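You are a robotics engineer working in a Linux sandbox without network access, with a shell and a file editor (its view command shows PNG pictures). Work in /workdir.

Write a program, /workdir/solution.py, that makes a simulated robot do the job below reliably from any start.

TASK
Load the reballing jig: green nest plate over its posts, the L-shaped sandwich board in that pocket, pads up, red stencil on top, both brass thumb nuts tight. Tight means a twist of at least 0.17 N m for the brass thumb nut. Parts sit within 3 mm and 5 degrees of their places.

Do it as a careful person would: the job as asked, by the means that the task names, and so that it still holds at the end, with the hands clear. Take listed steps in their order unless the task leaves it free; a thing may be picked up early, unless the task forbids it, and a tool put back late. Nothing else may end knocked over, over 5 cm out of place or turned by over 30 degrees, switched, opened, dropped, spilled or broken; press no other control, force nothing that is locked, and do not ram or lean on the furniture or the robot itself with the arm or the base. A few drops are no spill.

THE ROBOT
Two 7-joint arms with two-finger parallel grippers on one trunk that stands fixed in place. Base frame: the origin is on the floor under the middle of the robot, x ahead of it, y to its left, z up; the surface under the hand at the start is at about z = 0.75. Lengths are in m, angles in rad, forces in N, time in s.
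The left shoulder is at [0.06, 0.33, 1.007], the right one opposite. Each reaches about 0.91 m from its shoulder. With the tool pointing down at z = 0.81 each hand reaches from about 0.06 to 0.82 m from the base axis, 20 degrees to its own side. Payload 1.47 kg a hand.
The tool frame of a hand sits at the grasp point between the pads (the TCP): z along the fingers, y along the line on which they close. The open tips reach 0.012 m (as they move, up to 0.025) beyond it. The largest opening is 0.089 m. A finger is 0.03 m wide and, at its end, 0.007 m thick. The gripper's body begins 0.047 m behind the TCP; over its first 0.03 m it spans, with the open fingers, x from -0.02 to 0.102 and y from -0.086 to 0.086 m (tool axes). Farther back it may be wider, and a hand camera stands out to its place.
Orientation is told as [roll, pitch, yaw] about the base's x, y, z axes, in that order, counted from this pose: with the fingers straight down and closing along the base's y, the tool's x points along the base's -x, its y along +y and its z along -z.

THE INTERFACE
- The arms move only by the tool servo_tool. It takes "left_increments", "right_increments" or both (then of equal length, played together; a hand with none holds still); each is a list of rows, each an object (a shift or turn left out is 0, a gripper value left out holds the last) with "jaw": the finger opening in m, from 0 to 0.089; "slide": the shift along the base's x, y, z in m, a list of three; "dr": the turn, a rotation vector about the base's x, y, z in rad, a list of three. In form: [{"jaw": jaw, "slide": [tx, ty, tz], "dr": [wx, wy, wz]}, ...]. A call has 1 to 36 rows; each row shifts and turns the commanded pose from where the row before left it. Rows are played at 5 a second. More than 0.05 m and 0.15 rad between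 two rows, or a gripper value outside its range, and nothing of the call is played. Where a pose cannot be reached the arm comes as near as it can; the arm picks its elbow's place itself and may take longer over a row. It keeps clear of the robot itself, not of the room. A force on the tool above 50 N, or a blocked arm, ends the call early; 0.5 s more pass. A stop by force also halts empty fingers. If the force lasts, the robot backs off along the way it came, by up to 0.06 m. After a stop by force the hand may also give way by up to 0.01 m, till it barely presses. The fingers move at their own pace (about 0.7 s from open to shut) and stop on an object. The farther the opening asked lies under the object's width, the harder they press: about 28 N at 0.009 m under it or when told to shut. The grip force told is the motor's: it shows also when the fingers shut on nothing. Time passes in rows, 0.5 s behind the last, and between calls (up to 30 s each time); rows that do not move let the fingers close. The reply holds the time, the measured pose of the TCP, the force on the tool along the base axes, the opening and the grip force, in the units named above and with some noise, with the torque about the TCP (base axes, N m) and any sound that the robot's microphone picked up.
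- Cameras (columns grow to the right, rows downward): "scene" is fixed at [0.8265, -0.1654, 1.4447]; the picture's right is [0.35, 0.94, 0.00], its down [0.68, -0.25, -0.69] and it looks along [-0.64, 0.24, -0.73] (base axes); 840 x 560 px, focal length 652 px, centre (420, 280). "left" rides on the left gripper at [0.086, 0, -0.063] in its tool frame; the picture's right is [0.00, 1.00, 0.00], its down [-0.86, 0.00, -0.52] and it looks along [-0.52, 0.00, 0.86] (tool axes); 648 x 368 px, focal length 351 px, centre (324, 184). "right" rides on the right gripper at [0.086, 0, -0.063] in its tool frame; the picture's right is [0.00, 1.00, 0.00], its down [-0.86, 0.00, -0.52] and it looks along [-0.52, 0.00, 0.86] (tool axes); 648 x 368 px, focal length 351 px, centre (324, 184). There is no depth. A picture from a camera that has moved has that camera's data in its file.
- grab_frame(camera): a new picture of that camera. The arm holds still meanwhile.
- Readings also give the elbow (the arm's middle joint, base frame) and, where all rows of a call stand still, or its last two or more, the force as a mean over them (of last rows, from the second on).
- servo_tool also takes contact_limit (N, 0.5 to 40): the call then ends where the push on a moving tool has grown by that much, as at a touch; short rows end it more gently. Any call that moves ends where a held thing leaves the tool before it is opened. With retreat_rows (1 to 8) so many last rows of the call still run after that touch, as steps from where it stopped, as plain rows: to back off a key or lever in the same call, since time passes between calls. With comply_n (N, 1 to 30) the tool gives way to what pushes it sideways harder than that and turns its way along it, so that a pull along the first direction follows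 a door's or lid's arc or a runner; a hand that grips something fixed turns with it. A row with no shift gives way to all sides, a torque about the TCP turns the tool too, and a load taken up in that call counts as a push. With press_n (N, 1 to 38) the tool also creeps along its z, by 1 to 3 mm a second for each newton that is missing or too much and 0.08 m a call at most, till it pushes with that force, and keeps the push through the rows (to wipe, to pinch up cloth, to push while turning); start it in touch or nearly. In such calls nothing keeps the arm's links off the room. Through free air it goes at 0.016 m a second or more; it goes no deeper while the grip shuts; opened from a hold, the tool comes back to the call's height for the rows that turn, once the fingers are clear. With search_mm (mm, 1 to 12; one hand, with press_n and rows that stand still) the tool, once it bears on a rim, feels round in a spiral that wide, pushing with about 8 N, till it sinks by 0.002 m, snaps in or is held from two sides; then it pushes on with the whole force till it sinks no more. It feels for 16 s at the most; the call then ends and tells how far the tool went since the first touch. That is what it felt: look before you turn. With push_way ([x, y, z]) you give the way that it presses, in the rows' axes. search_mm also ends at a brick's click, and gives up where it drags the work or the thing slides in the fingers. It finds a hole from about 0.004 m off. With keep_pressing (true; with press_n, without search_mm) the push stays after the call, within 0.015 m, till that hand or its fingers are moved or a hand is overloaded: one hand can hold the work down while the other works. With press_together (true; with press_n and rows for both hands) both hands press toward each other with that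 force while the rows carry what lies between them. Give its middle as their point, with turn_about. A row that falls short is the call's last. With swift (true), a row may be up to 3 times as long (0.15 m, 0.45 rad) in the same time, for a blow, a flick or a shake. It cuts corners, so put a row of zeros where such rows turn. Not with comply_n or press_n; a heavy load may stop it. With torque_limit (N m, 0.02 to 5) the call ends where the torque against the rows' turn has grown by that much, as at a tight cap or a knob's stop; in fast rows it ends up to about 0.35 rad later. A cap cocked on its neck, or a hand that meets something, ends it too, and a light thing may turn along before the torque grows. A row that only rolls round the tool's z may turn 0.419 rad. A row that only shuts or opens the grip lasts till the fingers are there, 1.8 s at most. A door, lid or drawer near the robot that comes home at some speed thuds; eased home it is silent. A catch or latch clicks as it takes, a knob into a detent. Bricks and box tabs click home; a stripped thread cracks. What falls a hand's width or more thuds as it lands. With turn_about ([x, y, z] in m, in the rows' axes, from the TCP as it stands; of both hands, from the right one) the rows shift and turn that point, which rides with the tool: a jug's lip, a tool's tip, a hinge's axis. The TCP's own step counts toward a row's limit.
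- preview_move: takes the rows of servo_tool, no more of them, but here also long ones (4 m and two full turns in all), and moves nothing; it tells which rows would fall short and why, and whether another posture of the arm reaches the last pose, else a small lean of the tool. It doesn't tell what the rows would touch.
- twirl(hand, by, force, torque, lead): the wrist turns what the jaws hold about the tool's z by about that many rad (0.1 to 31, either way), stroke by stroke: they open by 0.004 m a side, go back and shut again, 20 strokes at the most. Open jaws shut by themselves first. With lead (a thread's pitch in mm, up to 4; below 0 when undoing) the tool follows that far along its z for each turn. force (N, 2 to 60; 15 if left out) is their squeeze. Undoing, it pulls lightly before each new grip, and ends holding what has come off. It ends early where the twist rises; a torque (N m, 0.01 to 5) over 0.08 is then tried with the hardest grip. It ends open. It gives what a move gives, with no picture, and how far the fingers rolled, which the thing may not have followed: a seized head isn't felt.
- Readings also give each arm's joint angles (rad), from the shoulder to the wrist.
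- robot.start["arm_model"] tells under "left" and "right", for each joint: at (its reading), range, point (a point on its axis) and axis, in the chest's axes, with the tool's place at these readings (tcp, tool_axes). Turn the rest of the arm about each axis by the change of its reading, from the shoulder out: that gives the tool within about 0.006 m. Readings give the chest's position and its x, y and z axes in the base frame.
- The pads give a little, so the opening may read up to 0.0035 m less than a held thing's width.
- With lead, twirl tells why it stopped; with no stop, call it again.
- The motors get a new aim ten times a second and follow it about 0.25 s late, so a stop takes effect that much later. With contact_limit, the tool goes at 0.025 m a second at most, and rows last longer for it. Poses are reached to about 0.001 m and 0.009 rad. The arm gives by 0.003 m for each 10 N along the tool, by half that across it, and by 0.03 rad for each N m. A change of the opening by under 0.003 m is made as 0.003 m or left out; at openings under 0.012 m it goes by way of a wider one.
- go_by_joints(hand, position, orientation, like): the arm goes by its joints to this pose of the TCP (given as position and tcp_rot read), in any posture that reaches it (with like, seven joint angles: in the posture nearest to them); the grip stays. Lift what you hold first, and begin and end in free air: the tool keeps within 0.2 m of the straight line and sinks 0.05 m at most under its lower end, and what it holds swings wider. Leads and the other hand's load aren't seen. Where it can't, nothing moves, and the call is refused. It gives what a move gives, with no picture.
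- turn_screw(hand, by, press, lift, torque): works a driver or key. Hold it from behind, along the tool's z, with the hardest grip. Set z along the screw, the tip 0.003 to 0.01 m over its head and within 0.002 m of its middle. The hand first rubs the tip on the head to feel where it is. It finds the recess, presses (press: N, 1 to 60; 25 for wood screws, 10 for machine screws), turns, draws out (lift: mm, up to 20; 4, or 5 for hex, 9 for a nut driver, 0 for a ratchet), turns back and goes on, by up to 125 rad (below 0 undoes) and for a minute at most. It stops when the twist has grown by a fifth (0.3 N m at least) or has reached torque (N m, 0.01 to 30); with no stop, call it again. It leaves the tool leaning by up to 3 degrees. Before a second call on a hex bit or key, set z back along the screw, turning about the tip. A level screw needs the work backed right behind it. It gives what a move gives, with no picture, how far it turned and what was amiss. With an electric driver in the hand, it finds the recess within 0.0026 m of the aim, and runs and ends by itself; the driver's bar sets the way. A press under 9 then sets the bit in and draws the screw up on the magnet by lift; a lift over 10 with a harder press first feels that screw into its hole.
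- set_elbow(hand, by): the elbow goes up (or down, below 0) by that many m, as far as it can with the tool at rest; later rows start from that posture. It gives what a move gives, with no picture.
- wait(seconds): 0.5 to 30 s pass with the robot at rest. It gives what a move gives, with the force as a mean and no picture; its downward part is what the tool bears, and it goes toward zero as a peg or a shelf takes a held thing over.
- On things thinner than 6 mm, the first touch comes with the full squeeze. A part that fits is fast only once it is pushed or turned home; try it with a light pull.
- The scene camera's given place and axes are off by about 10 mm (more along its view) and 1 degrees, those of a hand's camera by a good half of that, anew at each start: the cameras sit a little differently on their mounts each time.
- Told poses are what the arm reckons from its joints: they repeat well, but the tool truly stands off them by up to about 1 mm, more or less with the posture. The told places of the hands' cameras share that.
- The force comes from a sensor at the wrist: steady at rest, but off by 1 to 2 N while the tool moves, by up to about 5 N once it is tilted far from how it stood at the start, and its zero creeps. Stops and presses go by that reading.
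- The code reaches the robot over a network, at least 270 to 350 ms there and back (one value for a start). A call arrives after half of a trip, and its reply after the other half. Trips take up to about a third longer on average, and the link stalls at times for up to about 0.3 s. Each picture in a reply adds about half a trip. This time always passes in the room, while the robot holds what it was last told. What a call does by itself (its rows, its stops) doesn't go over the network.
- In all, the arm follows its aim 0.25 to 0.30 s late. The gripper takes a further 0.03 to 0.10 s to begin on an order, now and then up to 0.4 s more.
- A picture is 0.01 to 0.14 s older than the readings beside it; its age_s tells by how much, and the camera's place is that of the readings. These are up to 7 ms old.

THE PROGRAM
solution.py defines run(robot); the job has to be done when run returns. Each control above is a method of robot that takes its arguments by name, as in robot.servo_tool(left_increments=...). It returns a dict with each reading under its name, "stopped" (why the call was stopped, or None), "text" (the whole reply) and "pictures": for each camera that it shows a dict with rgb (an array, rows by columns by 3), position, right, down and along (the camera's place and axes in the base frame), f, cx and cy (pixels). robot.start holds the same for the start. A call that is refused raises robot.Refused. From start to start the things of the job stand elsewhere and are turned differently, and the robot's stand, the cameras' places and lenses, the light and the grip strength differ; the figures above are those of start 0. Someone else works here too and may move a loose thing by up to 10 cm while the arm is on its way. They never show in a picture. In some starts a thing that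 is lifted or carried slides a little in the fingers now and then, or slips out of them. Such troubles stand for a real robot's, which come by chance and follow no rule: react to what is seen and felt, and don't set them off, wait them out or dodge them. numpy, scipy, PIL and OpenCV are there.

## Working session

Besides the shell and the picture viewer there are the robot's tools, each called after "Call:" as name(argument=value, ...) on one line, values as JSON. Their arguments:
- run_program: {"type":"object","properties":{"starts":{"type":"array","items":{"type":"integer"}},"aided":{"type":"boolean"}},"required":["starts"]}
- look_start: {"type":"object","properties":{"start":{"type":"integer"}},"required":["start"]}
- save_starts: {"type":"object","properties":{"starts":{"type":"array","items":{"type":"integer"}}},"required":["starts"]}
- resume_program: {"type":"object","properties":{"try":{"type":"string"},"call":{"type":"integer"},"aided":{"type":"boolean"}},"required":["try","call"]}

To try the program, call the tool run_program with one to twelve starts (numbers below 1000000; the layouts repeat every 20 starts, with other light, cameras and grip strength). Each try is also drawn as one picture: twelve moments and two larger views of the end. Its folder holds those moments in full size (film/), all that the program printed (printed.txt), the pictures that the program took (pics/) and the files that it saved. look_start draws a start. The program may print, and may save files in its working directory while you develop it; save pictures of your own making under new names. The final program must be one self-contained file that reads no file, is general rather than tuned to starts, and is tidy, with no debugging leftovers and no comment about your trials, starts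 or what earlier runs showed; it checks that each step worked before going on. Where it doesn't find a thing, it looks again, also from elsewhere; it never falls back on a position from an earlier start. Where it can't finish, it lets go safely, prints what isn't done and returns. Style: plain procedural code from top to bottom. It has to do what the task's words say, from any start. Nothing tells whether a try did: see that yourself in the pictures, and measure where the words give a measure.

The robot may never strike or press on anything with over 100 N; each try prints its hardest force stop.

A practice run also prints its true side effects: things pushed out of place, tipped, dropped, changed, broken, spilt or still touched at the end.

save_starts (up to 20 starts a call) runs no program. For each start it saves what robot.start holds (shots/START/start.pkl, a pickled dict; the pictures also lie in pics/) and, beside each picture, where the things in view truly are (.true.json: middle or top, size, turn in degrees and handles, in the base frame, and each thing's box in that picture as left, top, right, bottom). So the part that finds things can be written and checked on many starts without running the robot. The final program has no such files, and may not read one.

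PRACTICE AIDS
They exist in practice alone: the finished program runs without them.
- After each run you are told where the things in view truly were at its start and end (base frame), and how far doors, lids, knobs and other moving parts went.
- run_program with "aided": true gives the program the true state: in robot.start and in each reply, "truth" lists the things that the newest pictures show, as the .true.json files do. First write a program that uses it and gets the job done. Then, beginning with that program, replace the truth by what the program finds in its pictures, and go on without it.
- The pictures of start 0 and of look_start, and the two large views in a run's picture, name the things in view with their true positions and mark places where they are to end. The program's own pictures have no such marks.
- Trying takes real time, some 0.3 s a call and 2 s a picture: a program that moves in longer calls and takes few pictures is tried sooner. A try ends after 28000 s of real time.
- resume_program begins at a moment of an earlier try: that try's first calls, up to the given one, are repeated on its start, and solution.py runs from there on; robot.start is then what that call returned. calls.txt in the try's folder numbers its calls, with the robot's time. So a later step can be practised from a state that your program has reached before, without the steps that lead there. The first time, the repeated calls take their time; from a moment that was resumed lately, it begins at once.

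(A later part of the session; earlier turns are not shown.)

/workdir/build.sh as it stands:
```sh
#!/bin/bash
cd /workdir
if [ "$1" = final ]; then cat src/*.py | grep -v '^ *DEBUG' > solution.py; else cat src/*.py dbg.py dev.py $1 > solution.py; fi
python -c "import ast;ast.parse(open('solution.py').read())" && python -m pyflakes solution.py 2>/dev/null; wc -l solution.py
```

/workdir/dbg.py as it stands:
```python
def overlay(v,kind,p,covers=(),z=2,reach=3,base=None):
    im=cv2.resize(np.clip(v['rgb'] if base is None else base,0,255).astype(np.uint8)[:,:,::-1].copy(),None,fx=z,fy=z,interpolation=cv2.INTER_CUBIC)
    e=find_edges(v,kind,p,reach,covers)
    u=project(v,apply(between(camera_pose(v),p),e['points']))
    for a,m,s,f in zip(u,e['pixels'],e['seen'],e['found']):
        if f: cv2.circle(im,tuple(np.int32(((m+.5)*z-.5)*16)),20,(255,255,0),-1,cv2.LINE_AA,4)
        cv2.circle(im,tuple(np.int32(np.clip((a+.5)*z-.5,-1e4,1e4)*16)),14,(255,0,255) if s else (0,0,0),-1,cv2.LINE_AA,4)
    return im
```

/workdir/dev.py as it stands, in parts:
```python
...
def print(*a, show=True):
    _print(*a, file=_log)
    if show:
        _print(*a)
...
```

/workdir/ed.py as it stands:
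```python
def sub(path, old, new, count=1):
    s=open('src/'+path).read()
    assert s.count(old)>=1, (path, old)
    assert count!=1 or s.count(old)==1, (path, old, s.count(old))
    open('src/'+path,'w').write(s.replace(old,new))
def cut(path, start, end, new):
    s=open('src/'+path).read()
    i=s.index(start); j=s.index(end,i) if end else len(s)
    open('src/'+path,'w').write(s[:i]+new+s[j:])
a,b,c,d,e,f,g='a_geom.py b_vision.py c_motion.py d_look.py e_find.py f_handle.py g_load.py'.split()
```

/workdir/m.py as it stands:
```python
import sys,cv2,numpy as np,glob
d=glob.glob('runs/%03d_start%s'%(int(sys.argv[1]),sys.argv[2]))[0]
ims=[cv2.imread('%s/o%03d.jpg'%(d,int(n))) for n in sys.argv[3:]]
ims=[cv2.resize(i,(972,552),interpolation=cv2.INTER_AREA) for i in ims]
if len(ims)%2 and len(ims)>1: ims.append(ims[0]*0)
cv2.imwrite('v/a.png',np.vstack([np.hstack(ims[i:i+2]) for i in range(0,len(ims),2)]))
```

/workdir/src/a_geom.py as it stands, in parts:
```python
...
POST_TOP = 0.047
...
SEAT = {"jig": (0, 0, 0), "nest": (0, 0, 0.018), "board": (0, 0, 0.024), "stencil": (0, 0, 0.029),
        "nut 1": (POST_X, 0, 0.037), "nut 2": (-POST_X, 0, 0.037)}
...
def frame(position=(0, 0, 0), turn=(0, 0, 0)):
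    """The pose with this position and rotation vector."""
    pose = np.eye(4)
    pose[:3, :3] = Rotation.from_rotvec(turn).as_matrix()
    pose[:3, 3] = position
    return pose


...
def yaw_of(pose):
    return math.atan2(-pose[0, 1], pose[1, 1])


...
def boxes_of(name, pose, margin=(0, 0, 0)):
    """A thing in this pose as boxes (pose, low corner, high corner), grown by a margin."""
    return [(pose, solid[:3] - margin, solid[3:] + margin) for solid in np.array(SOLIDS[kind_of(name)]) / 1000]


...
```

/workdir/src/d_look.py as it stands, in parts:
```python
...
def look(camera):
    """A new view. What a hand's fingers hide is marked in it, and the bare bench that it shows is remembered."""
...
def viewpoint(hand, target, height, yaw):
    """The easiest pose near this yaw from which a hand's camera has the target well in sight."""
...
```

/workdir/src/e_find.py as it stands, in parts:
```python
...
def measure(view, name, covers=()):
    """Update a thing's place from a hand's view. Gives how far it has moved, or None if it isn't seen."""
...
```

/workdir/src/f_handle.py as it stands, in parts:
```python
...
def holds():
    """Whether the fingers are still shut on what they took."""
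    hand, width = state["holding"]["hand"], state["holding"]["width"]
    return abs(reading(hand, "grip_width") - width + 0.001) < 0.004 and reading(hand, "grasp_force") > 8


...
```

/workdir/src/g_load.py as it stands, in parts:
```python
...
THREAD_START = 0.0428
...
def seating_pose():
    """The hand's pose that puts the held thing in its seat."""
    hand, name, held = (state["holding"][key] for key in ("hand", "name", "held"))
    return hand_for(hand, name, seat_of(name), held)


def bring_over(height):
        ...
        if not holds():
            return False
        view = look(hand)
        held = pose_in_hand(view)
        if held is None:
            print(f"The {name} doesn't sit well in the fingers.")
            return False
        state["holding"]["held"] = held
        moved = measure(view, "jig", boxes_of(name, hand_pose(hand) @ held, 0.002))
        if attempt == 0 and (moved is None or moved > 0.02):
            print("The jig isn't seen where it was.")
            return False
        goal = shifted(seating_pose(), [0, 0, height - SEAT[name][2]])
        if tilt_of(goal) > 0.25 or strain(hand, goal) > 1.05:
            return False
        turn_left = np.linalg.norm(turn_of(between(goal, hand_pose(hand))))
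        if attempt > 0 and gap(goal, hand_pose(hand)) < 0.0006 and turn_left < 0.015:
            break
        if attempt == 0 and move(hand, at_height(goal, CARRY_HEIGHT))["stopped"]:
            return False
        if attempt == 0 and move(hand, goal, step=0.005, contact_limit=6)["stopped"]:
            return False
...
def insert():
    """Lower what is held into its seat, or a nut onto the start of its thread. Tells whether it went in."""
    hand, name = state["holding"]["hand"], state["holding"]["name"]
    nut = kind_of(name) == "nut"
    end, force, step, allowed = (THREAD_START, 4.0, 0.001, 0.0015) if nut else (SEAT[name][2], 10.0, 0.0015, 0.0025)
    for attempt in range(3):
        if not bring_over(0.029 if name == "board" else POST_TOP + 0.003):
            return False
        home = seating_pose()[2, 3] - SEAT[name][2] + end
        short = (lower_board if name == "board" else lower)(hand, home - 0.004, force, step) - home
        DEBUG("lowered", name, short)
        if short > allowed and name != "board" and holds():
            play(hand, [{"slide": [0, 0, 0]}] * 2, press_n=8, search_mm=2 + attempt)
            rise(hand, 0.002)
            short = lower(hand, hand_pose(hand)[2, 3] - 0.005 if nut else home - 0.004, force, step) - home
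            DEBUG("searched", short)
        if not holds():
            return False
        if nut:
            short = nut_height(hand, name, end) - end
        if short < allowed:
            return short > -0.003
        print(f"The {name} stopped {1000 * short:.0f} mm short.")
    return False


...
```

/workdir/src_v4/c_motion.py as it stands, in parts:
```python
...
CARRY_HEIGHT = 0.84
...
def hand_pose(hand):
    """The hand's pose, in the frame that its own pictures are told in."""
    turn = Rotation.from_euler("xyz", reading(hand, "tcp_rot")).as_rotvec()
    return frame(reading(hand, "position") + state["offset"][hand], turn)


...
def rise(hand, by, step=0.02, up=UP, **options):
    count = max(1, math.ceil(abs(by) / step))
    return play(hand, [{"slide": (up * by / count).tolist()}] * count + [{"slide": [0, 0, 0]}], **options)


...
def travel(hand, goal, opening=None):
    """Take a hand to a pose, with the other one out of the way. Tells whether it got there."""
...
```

```bash
cd /workdir && awk '/#32 measure/,/#36 examined/' runs/036_start1033/debug.txt | cut -c1-250; python m.py 36 1033 33 34 35 37
```

```text
[287] #32 measure stencil left [466.2  68.9 779. ] [ 0.   0.  90.1] share 1.00 | [ 0.1 -0.1  0. ] [0.   0.   0.01]
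   . 289.9 put_in>insert>lower>rise l [466.5 108.9 826.4] rot [-0.    0.    2.64] F [-0.4  0.1 -0.1] w 0.0235 g 24 q [0.5, 0.2, 0.0, 2.3, -0.0, 0.7, 0.0] stopped in row 7 (left hand): the force on the tool changed by as much as was asked; the command
[290] lowered nut 1 0.0034
   . 307.4 load_jig>mount>put_in>insert l [465.8 109.1 820.7] rot [-0.01  0.    2.63] F [0.9 1.4 6.1] w 0.0235 g 24 q [0.5, 0.2, 0.0, 2.3, -0.0, 0.7, 0.0] 
   . 308.7 mount>put_in>insert>rise l [465.9 109.1 820.7] rot [-0.    0.    2.64] F [3.2 0.1 2.2] w 0.0235 g 24 q [0.5, 0.2, 0.0, 2.3, -0.0, 0.7, 0.0] 
   . 310.3 put_in>insert>lower>rise l [465.8 109.1 820.7] rot [-0.    0.    2.64] F [ 3.6  0.2 -0.4] w 0.0235 g 24 q [0.5, 0.2, 0.0, 2.3, -0.0, 0.7, 0.0] stopped in row 3 (left hand): the force on the tool changed by as much as was asked; the command
[310] searched -0.0023
[310] #33 measure stencil left [466.1  68.8 779. ] [ 0.    0.   89.89] share 0.96 | [-0.1  0.1  0. ] [ 0.   0.  -0.2]
[310] #34 nut height nut 1 left [466.5 108.  794.3] [-0.    0.   89.89] share 0.74 | [ 0.1 -0.3  1.5] [-0.  0. -0.]
The nut 1 stopped 2 mm short.
   . 312.4 bring_over>travel>pass_over>rise l [462.6 109.1 838.7] rot [-0.01 -0.01  2.64] F [-0.2  0.  -9.2] w 0.0241 g 25 q [0.5, 0.2, 0.0, 2.2, -0.0, 0.7, 0.0] 
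   . 314.0 bring_over>travel>pass_over>move l [494.1  94.3 838.5] rot [0.   0.   2.64] F [-0.1 -0.2 -0.3] w 0.0241 g 25 q [0.5, 0.2, 0.0, 2.1, 0.0, 0.8, -0.0] 
[314] #35 in hand nut 1 left [492.9  93.7 809. ] [ -0.27  -0.29 -73.8 ] share 0.62 | [  1.7  -0.3 -30.4] [ -0.  -0. 135.]
      TRUE [0.493, 0.094, 0.816] yaw -39.0 tilt 12 [0.806, 0.825]
The nut 1 doesn't sit well in the fingers.
[314] lay [436.8 171.4 781. ] [ -0.    -0.   157.21] [436. 172. 750.] [ -0.    -0.   -67.79]
   . 316.2 set_down>travel>pass_over>move l [436.  172.9 839.5] rot [ 0.   -0.    2.74] F [ 0.  -0.2 -0.4] w 0.0241 g 25 q [0.4, 0.0, -0.0, 2.4, 0.0, 0.7, -0.0] 
   . 318.9 set_down>travel>pass_over>move l [436.8 173.  799.9] rot [-0.    0.    2.75] F [ 0.1 -0.2 -0.4] w 0.0241 g 25 q [0.4, 0.1, -0.0, 2.5, -0.0, 0.6, 0.0] 
   . 322.2 put_in>set_down>lower>rise l [437.1 172.7 780.9] rot [-0.    0.01  2.75] F [ 0.1 -0.1 -0.3] w 0.0235 g 24 q [0.4, 0.2, -0.0, 2.5, -0.0, 0.5, 0.0] stopped in row 12 (left hand): the force on the tool changed by as much as was asked; the com
   . 323.5 put_in>set_down>release>set_opening l [437.2 172.7 780.8] rot [-0.    0.01  2.75] F [ 0.1 -0.1  0.2] w 0.0316 g 0 q [0.4, 0.2, -0.0, 2.5, -0.0, 0.5, 0.0] 
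   . 324.6 put_in>set_down>release>set_opening l [437.2 172.7 780.8] rot [-0.    0.01  2.75] F [ 0.1 -0.1  0.1] w 0.0316 g 0 q [0.4, 0.2, -0.0, 2.5, -0.0, 0.5, 0.0] 
   . 326.2 put_in>set_down>release>rise l [437.3 172.5 829.1] rot [-0.    0.01  2.75] F [-0.1 -0.1 -0.1] w 0.0316 g 0 q [0.4, 0.0, -0.0, 2.5, -0.0, 0.7, 0.0] 
   . 327.5 examine>travel>pass_over>rise l [436.7 172.8 839. ] rot [-0.    0.01  2.75] F [ 0.  -0.1  0.1] w 0.0316 g 0 q [0.4, 0.0, -0.0, 2.4, -0.0, 0.7, 0.0] 
   . 330.6 examine>travel>pass_over>move l [442.4 181.1 869.7] rot [ 0.    0.   -2.24] F [-0.1 -0.1  0.2] w 0.0887 g 0 q [0.4, -0.1, 0.0, 2.4, 0.0, 0.8, 1.3] 
   . 334.4 examine>travel>pass_over>move l [444.6 169.7 868.1] rot [-0.   -0.01  2.74] F [0.  0.1 0.2] w 0.0887 g 0 q [0.4, -0.0, 0.0, 2.4, -0.0, 0.8, 0.0] 
   . 338.0 examine>travel>pass_over>move l [435.4 164.6 868.8] rot [0.   0.   1.44] F [0.2 0.  0.2] w 0.0887 g 0 q [0.4, -0.1, -0.0, 2.4, 0.0, 0.8, -1.3] 
[338] #36 examined nut left [435.7 173.1 750.5] [-2.03  0.06 -0.01] share 0.84 | [-0.9  1.3  0.5] [-2.03  0.06 -0.01]
```

View /workdir/v/a.png

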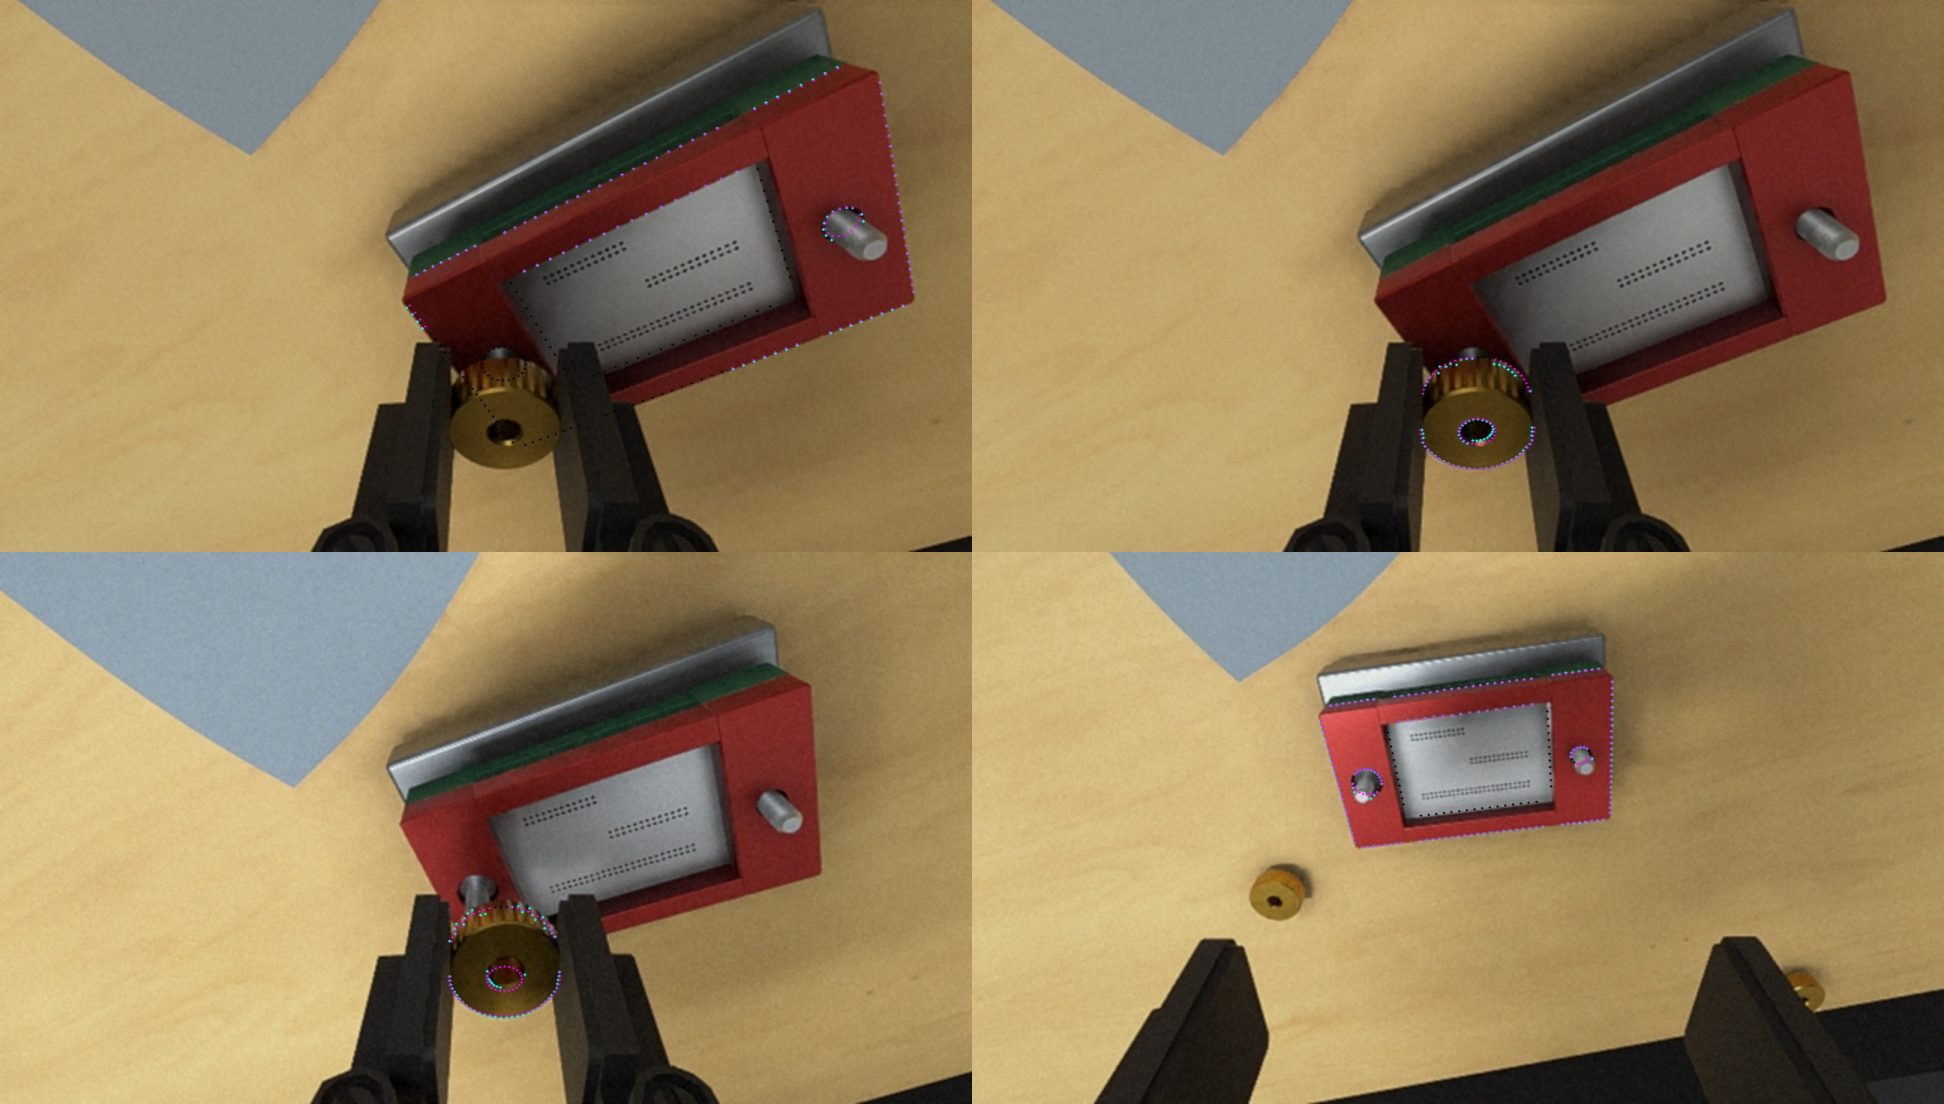

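```bash
cd /workdir && awk '/lowered nut 2/{f=1} f&&n<16{print;n++}' runs/036_start1047/debug.txt | cut -c1-230; cat > /tmp/st.py <<'EOF'
import glob,re
rows=[]
for d in sorted(glob.glob('runs/0[23]*_start*')):
    try: L=[l for l in open(d+'/debug.txt') if not l.startswith('   .')]
    except: continue
    low=se=None
    for l in L:
        m=re.search(r'lowered nut \d (\S+)',l)
        if m: low=float(m.group(1))*1000; se=None
        m=re.search(r'searched (\S+)',l)
        if m and low is not None: se=float(m.group(1))*1000
        m=re.search(r'nut height nut \d \w+ \[(.*?)\].*share (\S+)',l)
        if m and low is not None:
            rows.append((round(float(m.group(1).split()[2])-792.8,1),round(low,1),se and round(se,1),m.group(2),d[5:])); low=None
rows.sort()
print(len(rows)); print([r[0] for r in rows]); print(sorted(r[1] for r in rows))
for r in rows:
    if r[0]>0.9 or r[2] is not None: print(r)
EOF
python /tmp/st.py
```

```text
[638] lowered nut 2 0.0035
   . 655.6 load_jig>mount>put_in>insert r [514.1 -19.  820.6] rot [ 0.    0.   -2.57] F [ 3.7 -0.1  6.7] w 0.0240 g 24 q [0.6, 0.4, 0.0, 1.9, -0.0, 0.8, 0.0] 
   . 657.0 mount>put_in>insert>rise r [514.2 -19.1 820.6] rot [ 0.    0.   -2.54] F [5.3 1.2 3.5] w 0.0240 g 24 q [0.6, 0.4, 0.0, 1.9, -0.0, 0.8, 0.0] 
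   . 658.7 put_in>insert>lower>rise r [514.2 -19.1 820.6] rot [ 0.    0.   -2.54] F [0.6 1.2 1.2] w 0.0240 g 24 q [0.6, 0.4, 0.0, 1.9, -0.0, 0.8, 0.0] stopped in row 4 (right hand): the force on the tool changed by as much as was 
[659] searched -0.0008
[659] #54 measure stencil right [514.7  21.6 779. ] [ 0.    0.   90.45] share 0.96 | [0.2 0.1 0. ] [0.   0.   0.19]
[659] #55 nut height nut 2 right [515.4 -17.5 794.4] [ 0.   -0.   90.45] share 0.80 | [-0.1 -0.3  1.6] [-0. -0. -0.]
The nut 2 stopped 2 mm short.
   . 660.8 bring_over>travel>pass_over>rise r [514.1 -19.2 840.2] rot [ 0.    0.   -2.54] F [0.4 0.8 0.5] w 0.0240 g 25 q [0.6, 0.4, 0.0, 1.9, -0.0, 0.8, 0.0] 
   . 662.1 bring_over>travel>pass_over>move r [539.4  -1.  839.3] rot [-0.   -0.   -2.54] F [0.5 0.7 0.5] w 0.0240 g 25 q [0.6, 0.5, 0.0, 1.7, -0.0, 0.9, 0.0] 
[662] #56 in hand nut 2 right [540.7   0.4 812.1] [ -0.05   0.21 -70.3 ] share 0.78 | [ -1.7   0.4 -27.2] [-0. -0. 75.]
      TRUE [0.54, -0.001, 0.818] yaw 164.0 tilt 10 [0.808, 0.827]
[662] #57 measure stencil right [513.1  13.6 779. ] [ 0.    0.   91.03] share 0.78 | [-8.   1.7  0. ] [0.   0.   0.57]
   . 664.5 put_in>insert>bring_over>move r [512.4 -26.9 840.3] rot [ 0.    0.   -2.56] F [0.5 0.9 0.4] w 0.0237 g 25 q [0.6, 0.4, 0.0, 1.9, -0.0, 0.8, 0.0] 
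   . 666.2 put_in>insert>bring_over>move r [512.6 -27.1 827.2] rot [ 0.    0.   -2.55] F [0.5 0.7 0.6] w 0.0237 g 25 q [0.6, 0.4, 0.0, 1.9, -0.0, 0.8, 0.0] 
   . 667.6 insert>bring_over>align>move r [512.3 -25.9 827. ] rot [ 0.    0.   -2.55] F [0.5 0.6 0.5] w 0.0237 g 25 q [0.6, 0.4, 0.0, 1.9, -0.0, 0.8, 0.0] 
71
[-4.9, -3.6, -3.0, -1.3, -1.2, -0.6, -0.4, -0.3, -0.2, -0.2, 0.0, 0.1, 0.1, 0.1, 0.1, 0.1, 0.2, 0.2, 0.2, 0.3, 0.3, 0.3, 0.3, 0.3, 0.3, 0.3, 0.4, 0.4, 0.4, 0.4, 0.4, 0.4, 0.4, 0.4, 0.5, 0.5, 0.5, 0.5, 0.5, 0.6, 0.6, 0.6, 0.7, 0.7, 0.7, 0.7, 0.7, 0.7, 0.7, 0.7, 0.7, 0.7, 0.8, 0.8, 0.9, 0.9, 0.9, 0.9, 1.0, 1.0, 1.1, 1.1, 1.1, 1.2, 1.2, 1.2, 1.2, 1.3, 1.5, 1.5, 1.6]
[-5.0, -4.0, -3.2, -1.6, -1.3, -0.3, -0.3, -0.3, -0.2, -0.2, -0.1, -0.1, -0.1, 0.0, -0.0, 0.0, 0.0, -0.0, 0.1, 0.1, 0.2, 0.2, 0.3, 0.3, 0.3, 0.3, 0.3, 0.4, 0.4, 0.5, 0.5, 0.5, 0.5, 0.5, 0.6, 0.6, 0.6, 0.8, 1.0, 1.0, 1.2, 1.5, 2.1, 2.2, 2.2, 2.3, 2.4, 2.6, 2.6, 2.7, 2.9, 2.9, 2.9, 3.0, 3.0, 3.0, 3.0, 3.0, 3.1, 3.1, 3.1, 3.1, 3.1, 3.2, 3.3, 3.4, 3.4, 3.5, 3.6, 3.7, 4.8]
(-0.3, 2.1, -2.0, '0.82', '036_start1047')
(0.1, 2.2, -1.5, '0.78', '032_start1025')
(0.1, 2.3, -1.0, '0.90', '036_start1055')
(0.1, 2.9, -0.9, '0.84', '036_start1043')
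(0.1, 3.0, -2.5, '0.82', '033_start1004')
(0.3, 2.4, -2.0, '0.81', '033_start1007')
(0.3, 2.6, -2.2, '0.85', '032_start1016')
(0.3, 2.7, -0.9, '0.77', '020_start1001')
(0.3, 3.1, -0.7, '0.78', '026_start1011')
(0.4, 2.6, -3.0, '0.82', '036_start1045')
(0.4, 3.0, -1.4, '0.74', '033_start1004')
(0.4, 3.6, -1.6, '0.80', '033_start1025')
(0.6, 3.0, -2.1, '0.89', '035_start1029')
(0.6, 3.1, -2.0, '0.79', '032_start1026')
(0.7, 2.2, -1.4, '0.77', '032_start1025')
(0.7, 3.1, -1.8, '0.79', '033_start1025')
(0.7, 3.1, -1.8, '0.83', '033_start1007')
(0.7, 3.1, -1.5, '0.80', '036_start1050')
(0.7, 3.2, -1.1, '0.86', '032_start1030')
(0.8, 2.9, -0.9, '0.89', '026_start1011')
(0.9, 3.0, -4.4, '0.77', '036_start1033')
(0.9, 3.0, -1.7, '0.80', '033_start1024')
(0.9, 3.7, -1.5, '0.80', '033_start1019')
(1.0, 0.4, None, '0.82', '032_start1017')
(1.0, 1.0, None, '0.86', '035_start1006')
(1.1, 0.5, None, '0.84', '035_start1028')
(1.1, 2.9, -1.6, '0.91', '036_start1051')
(1.1, 3.4, 0.0, '0.85', '036_start1040')
(1.2, 0.2, None, '0.88', '033_start1019')
(1.2, 0.8, None, '0.87', '020_start1002')
(1.2, 1.5, 0.6, '0.91', '032_start1017')
(1.2, 3.3, -0.6, '0.80', '036_start1044')
(1.3, 0.3, None, '0.94', '020_start1002')
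(1.5, 3.4, -2.3, '0.74', '036_start1033')
(1.5, 4.8, 1.3, '0.79', '036_start1047')
(1.6, 3.5, -0.8, '0.80', '036_start1047')
```

```bash
cd /workdir && python - <<'EOF'
import cv2,numpy as np
ims=[cv2.resize(cv2.imread('runs/036_start%d/o%03d.jpg'%k),(972,552)) for k in ((1041,27),(1043,23),(1042,54),(1043,38))]
cv2.imwrite('v/a.png',np.vstack([np.hstack(ims[:2]),np.hstack(ims[2:])]))
EOF
cat > /tmp/st2.py <<'EOF'
import glob,re
out={}
for d in sorted(glob.glob('runs/03[2-6]_start*')):
    try: L=[l for l in open(d+'/debug.txt') if l.startswith('[')]
    except: continue
    for i,l in enumerate(L[:-2]):
        if ' reached ' in l and 'in hand' in L[i+1] and 'measure' in L[i+2]:
            k=L[i+1].split('in hand ')[1].split()[0]
            out.setdefault(k,[]).append(float(re.search(r'share (\S+)',L[i+2]).group(1)))
for k,v in out.items(): print(k,sorted(v))
EOF
python /tmp/st2.py
```

```text
nest [0.87, 0.87, 0.92, 1.0, 1.0, 1.0, 1.0, 1.0, 1.0, 1.0, 1.0, 1.0, 1.0, 1.0, 1.0, 1.0, 1.0, 1.0, 1.0, 1.0, 1.0, 1.0, 1.0, 1.0, 1.0, 1.0, 1.0, 1.0, 1.0, 1.0, 1.0, 1.0, 1.0, 1.0]
board [0.63, 0.75, 0.76, 0.9, 0.97, 0.99, 0.99, 0.99, 0.99, 0.99, 0.99, 1.0, 1.0, 1.0, 1.0, 1.0, 1.0, 1.0, 1.0, 1.0, 1.0, 1.0, 1.0, 1.0, 1.0, 1.0, 1.0, 1.0, 1.0, 1.0, 1.0, 1.0, 1.0, 1.0]
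stencil [0.3, 0.33, 0.83, 0.88, 0.88, 0.89, 0.89, 0.89, 0.93, 0.97, 0.97, 0.97, 0.97, 0.97, 0.98, 0.98, 0.98, 0.98, 1.0, 1.0, 1.0, 1.0, 1.0, 1.0, 1.0, 1.0, 1.0, 1.0, 1.0, 1.0, 1.0]
nut [0.53, 0.53, 0.57, 0.6, 0.7, 0.73, 0.77, 0.77, 0.87, 0.9, 0.91, 0.91, 0.93, 0.93, 0.95, 0.97, 1.0, 1.0, 1.0, 1.0, 1.0, 1.0, 1.0, 1.0, 1.0, 1.0, 1.0, 1.0, 1.0, 1.0, 1.0, 1.0, 1.0, 1.0, 1.0, 1.0, 1.0, 1.0, 1.0, 1.0, 1.0, 1.0, 1.0, 1.0, 1.0, 1.0, 1.0, 1.0, 1.0, 1.0, 1.0, 1.0, 1.0, 1.0, 1.0, 1.0, 1.0, 1.0, 1.0, 1.0, 1.0, 1.0]
```

View /workdir/v/a.png

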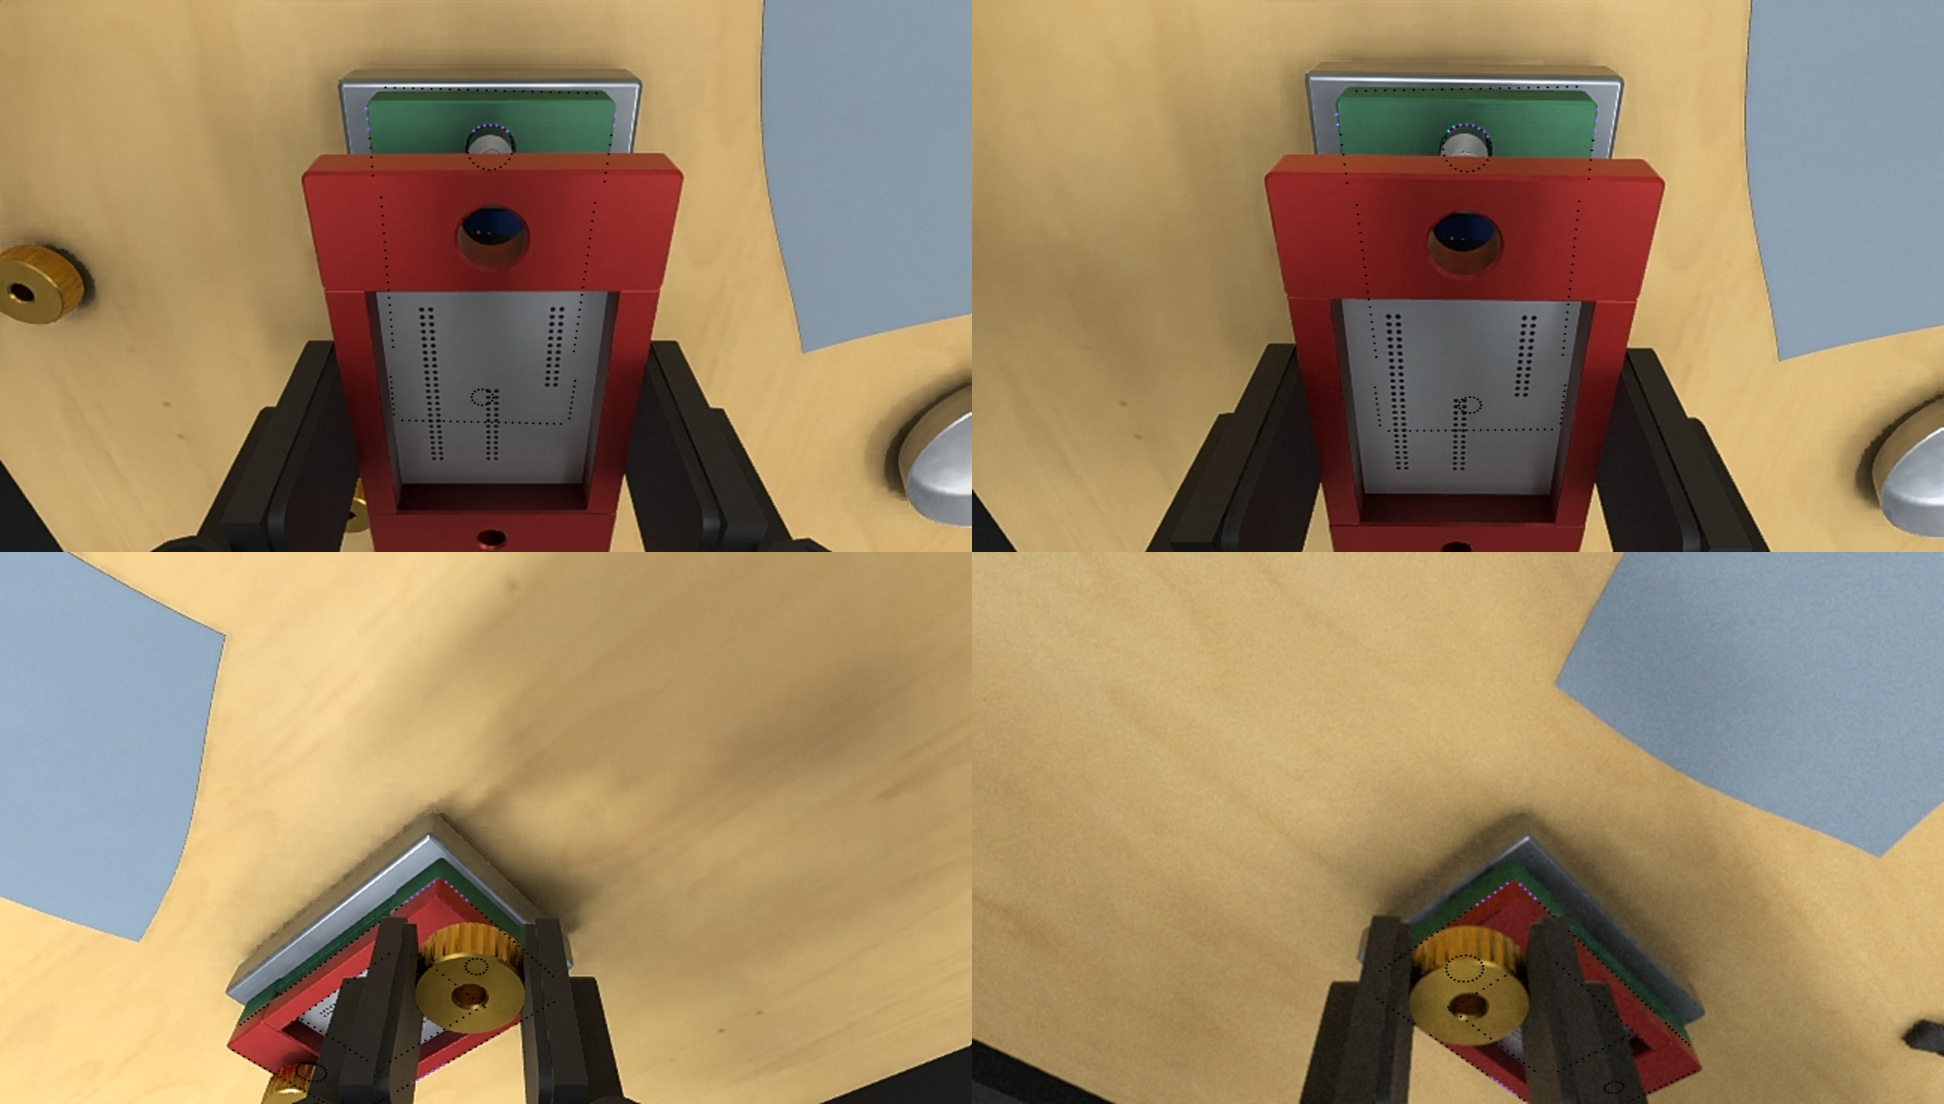

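```bash
cd /workdir && cat >> /tmp/st.py <<'EOF'
print([r for r in rows if r[0]<-1])
EOF
python /tmp/st.py | tail -1; cat > /tmp/e2.py <<'EOF'
exec(open('ed.py').read())
sub(g,'''        moved = measure(view, "jig", boxes_of(name, hand_pose(hand) @ held, 0.002))
        if attempt == 0 and (moved is None or moved > 0.02):''','''        moved = measure(view, "jig", boxes_of(name, hand_pose(hand) @ held, 0.002))
        if attempt == 0 and moved is None:
            # From here the hand may hide too much of the jig.
            travel(hand, viewpoint(hand, seating_pose() @ frame((0.04, 0, 0)), CARRY_HEIGHT, yaw_of(seating_pose())))
            moved = measure(look(hand), "jig", boxes_of(name, hand_pose(hand) @ held, 0.002))
        if attempt == 0 and (moved is None or moved > 0.02):''')
sub(g,'''    end, force, step, allowed = (THREAD_START, 4.0, 0.001, 0.0015) if nut else (SEAT[name][2], 10.0, 0.0015, 0.0025)
''','''    end, force, step, snagged = (THREAD_START, 4.0, 0.001, 0.0015) if nut else (SEAT[name][2], 10.0, 0.0015, 0.0025)
''')
sub(g,'''        if short > allowed and name != "board" and holds():''','''        if short > snagged and name != "board" and holds():''')
sub(g,'''        if short < allowed:
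            return short > -0.003
''','''        if short < 0.0025:
            return short > -0.003
        # A nut that withstands a light pull has been taken by the thread after all.
        if nut and rise(hand, 0.008, 0.001, contact_limit=5)["stopped"]:
            return holds()
''')
EOF
python /tmp/e2.py; ./build.sh
```

```text
[(-4.9, -5.0, None, '0.65', '020_start1003'), (-3.6, -4.0, None, '0.70', '020_start1003'), (-3.0, -3.2, None, '0.75', '020_start1003'), (-1.3, -1.6, None, '0.71', '020_start1003'), (-1.2, -1.3, None, '0.74', '020_start1003')]
1769 solution.py
```

```bash
cd /workdir && cat > h6.py <<'EOF'


_nut_height, _once = nut_height, []
def nut_height(hand, name, expected):
    h = _nut_height(hand, name, expected)
    if name == "nut 2" and expected == THREAD_START and not _once:
        _once.append(1)
        print("HARNESS: nut not seen")
        return POST_TOP
    return h
EOF
./build.sh h6.py
```

```text
1779 solution.py
```

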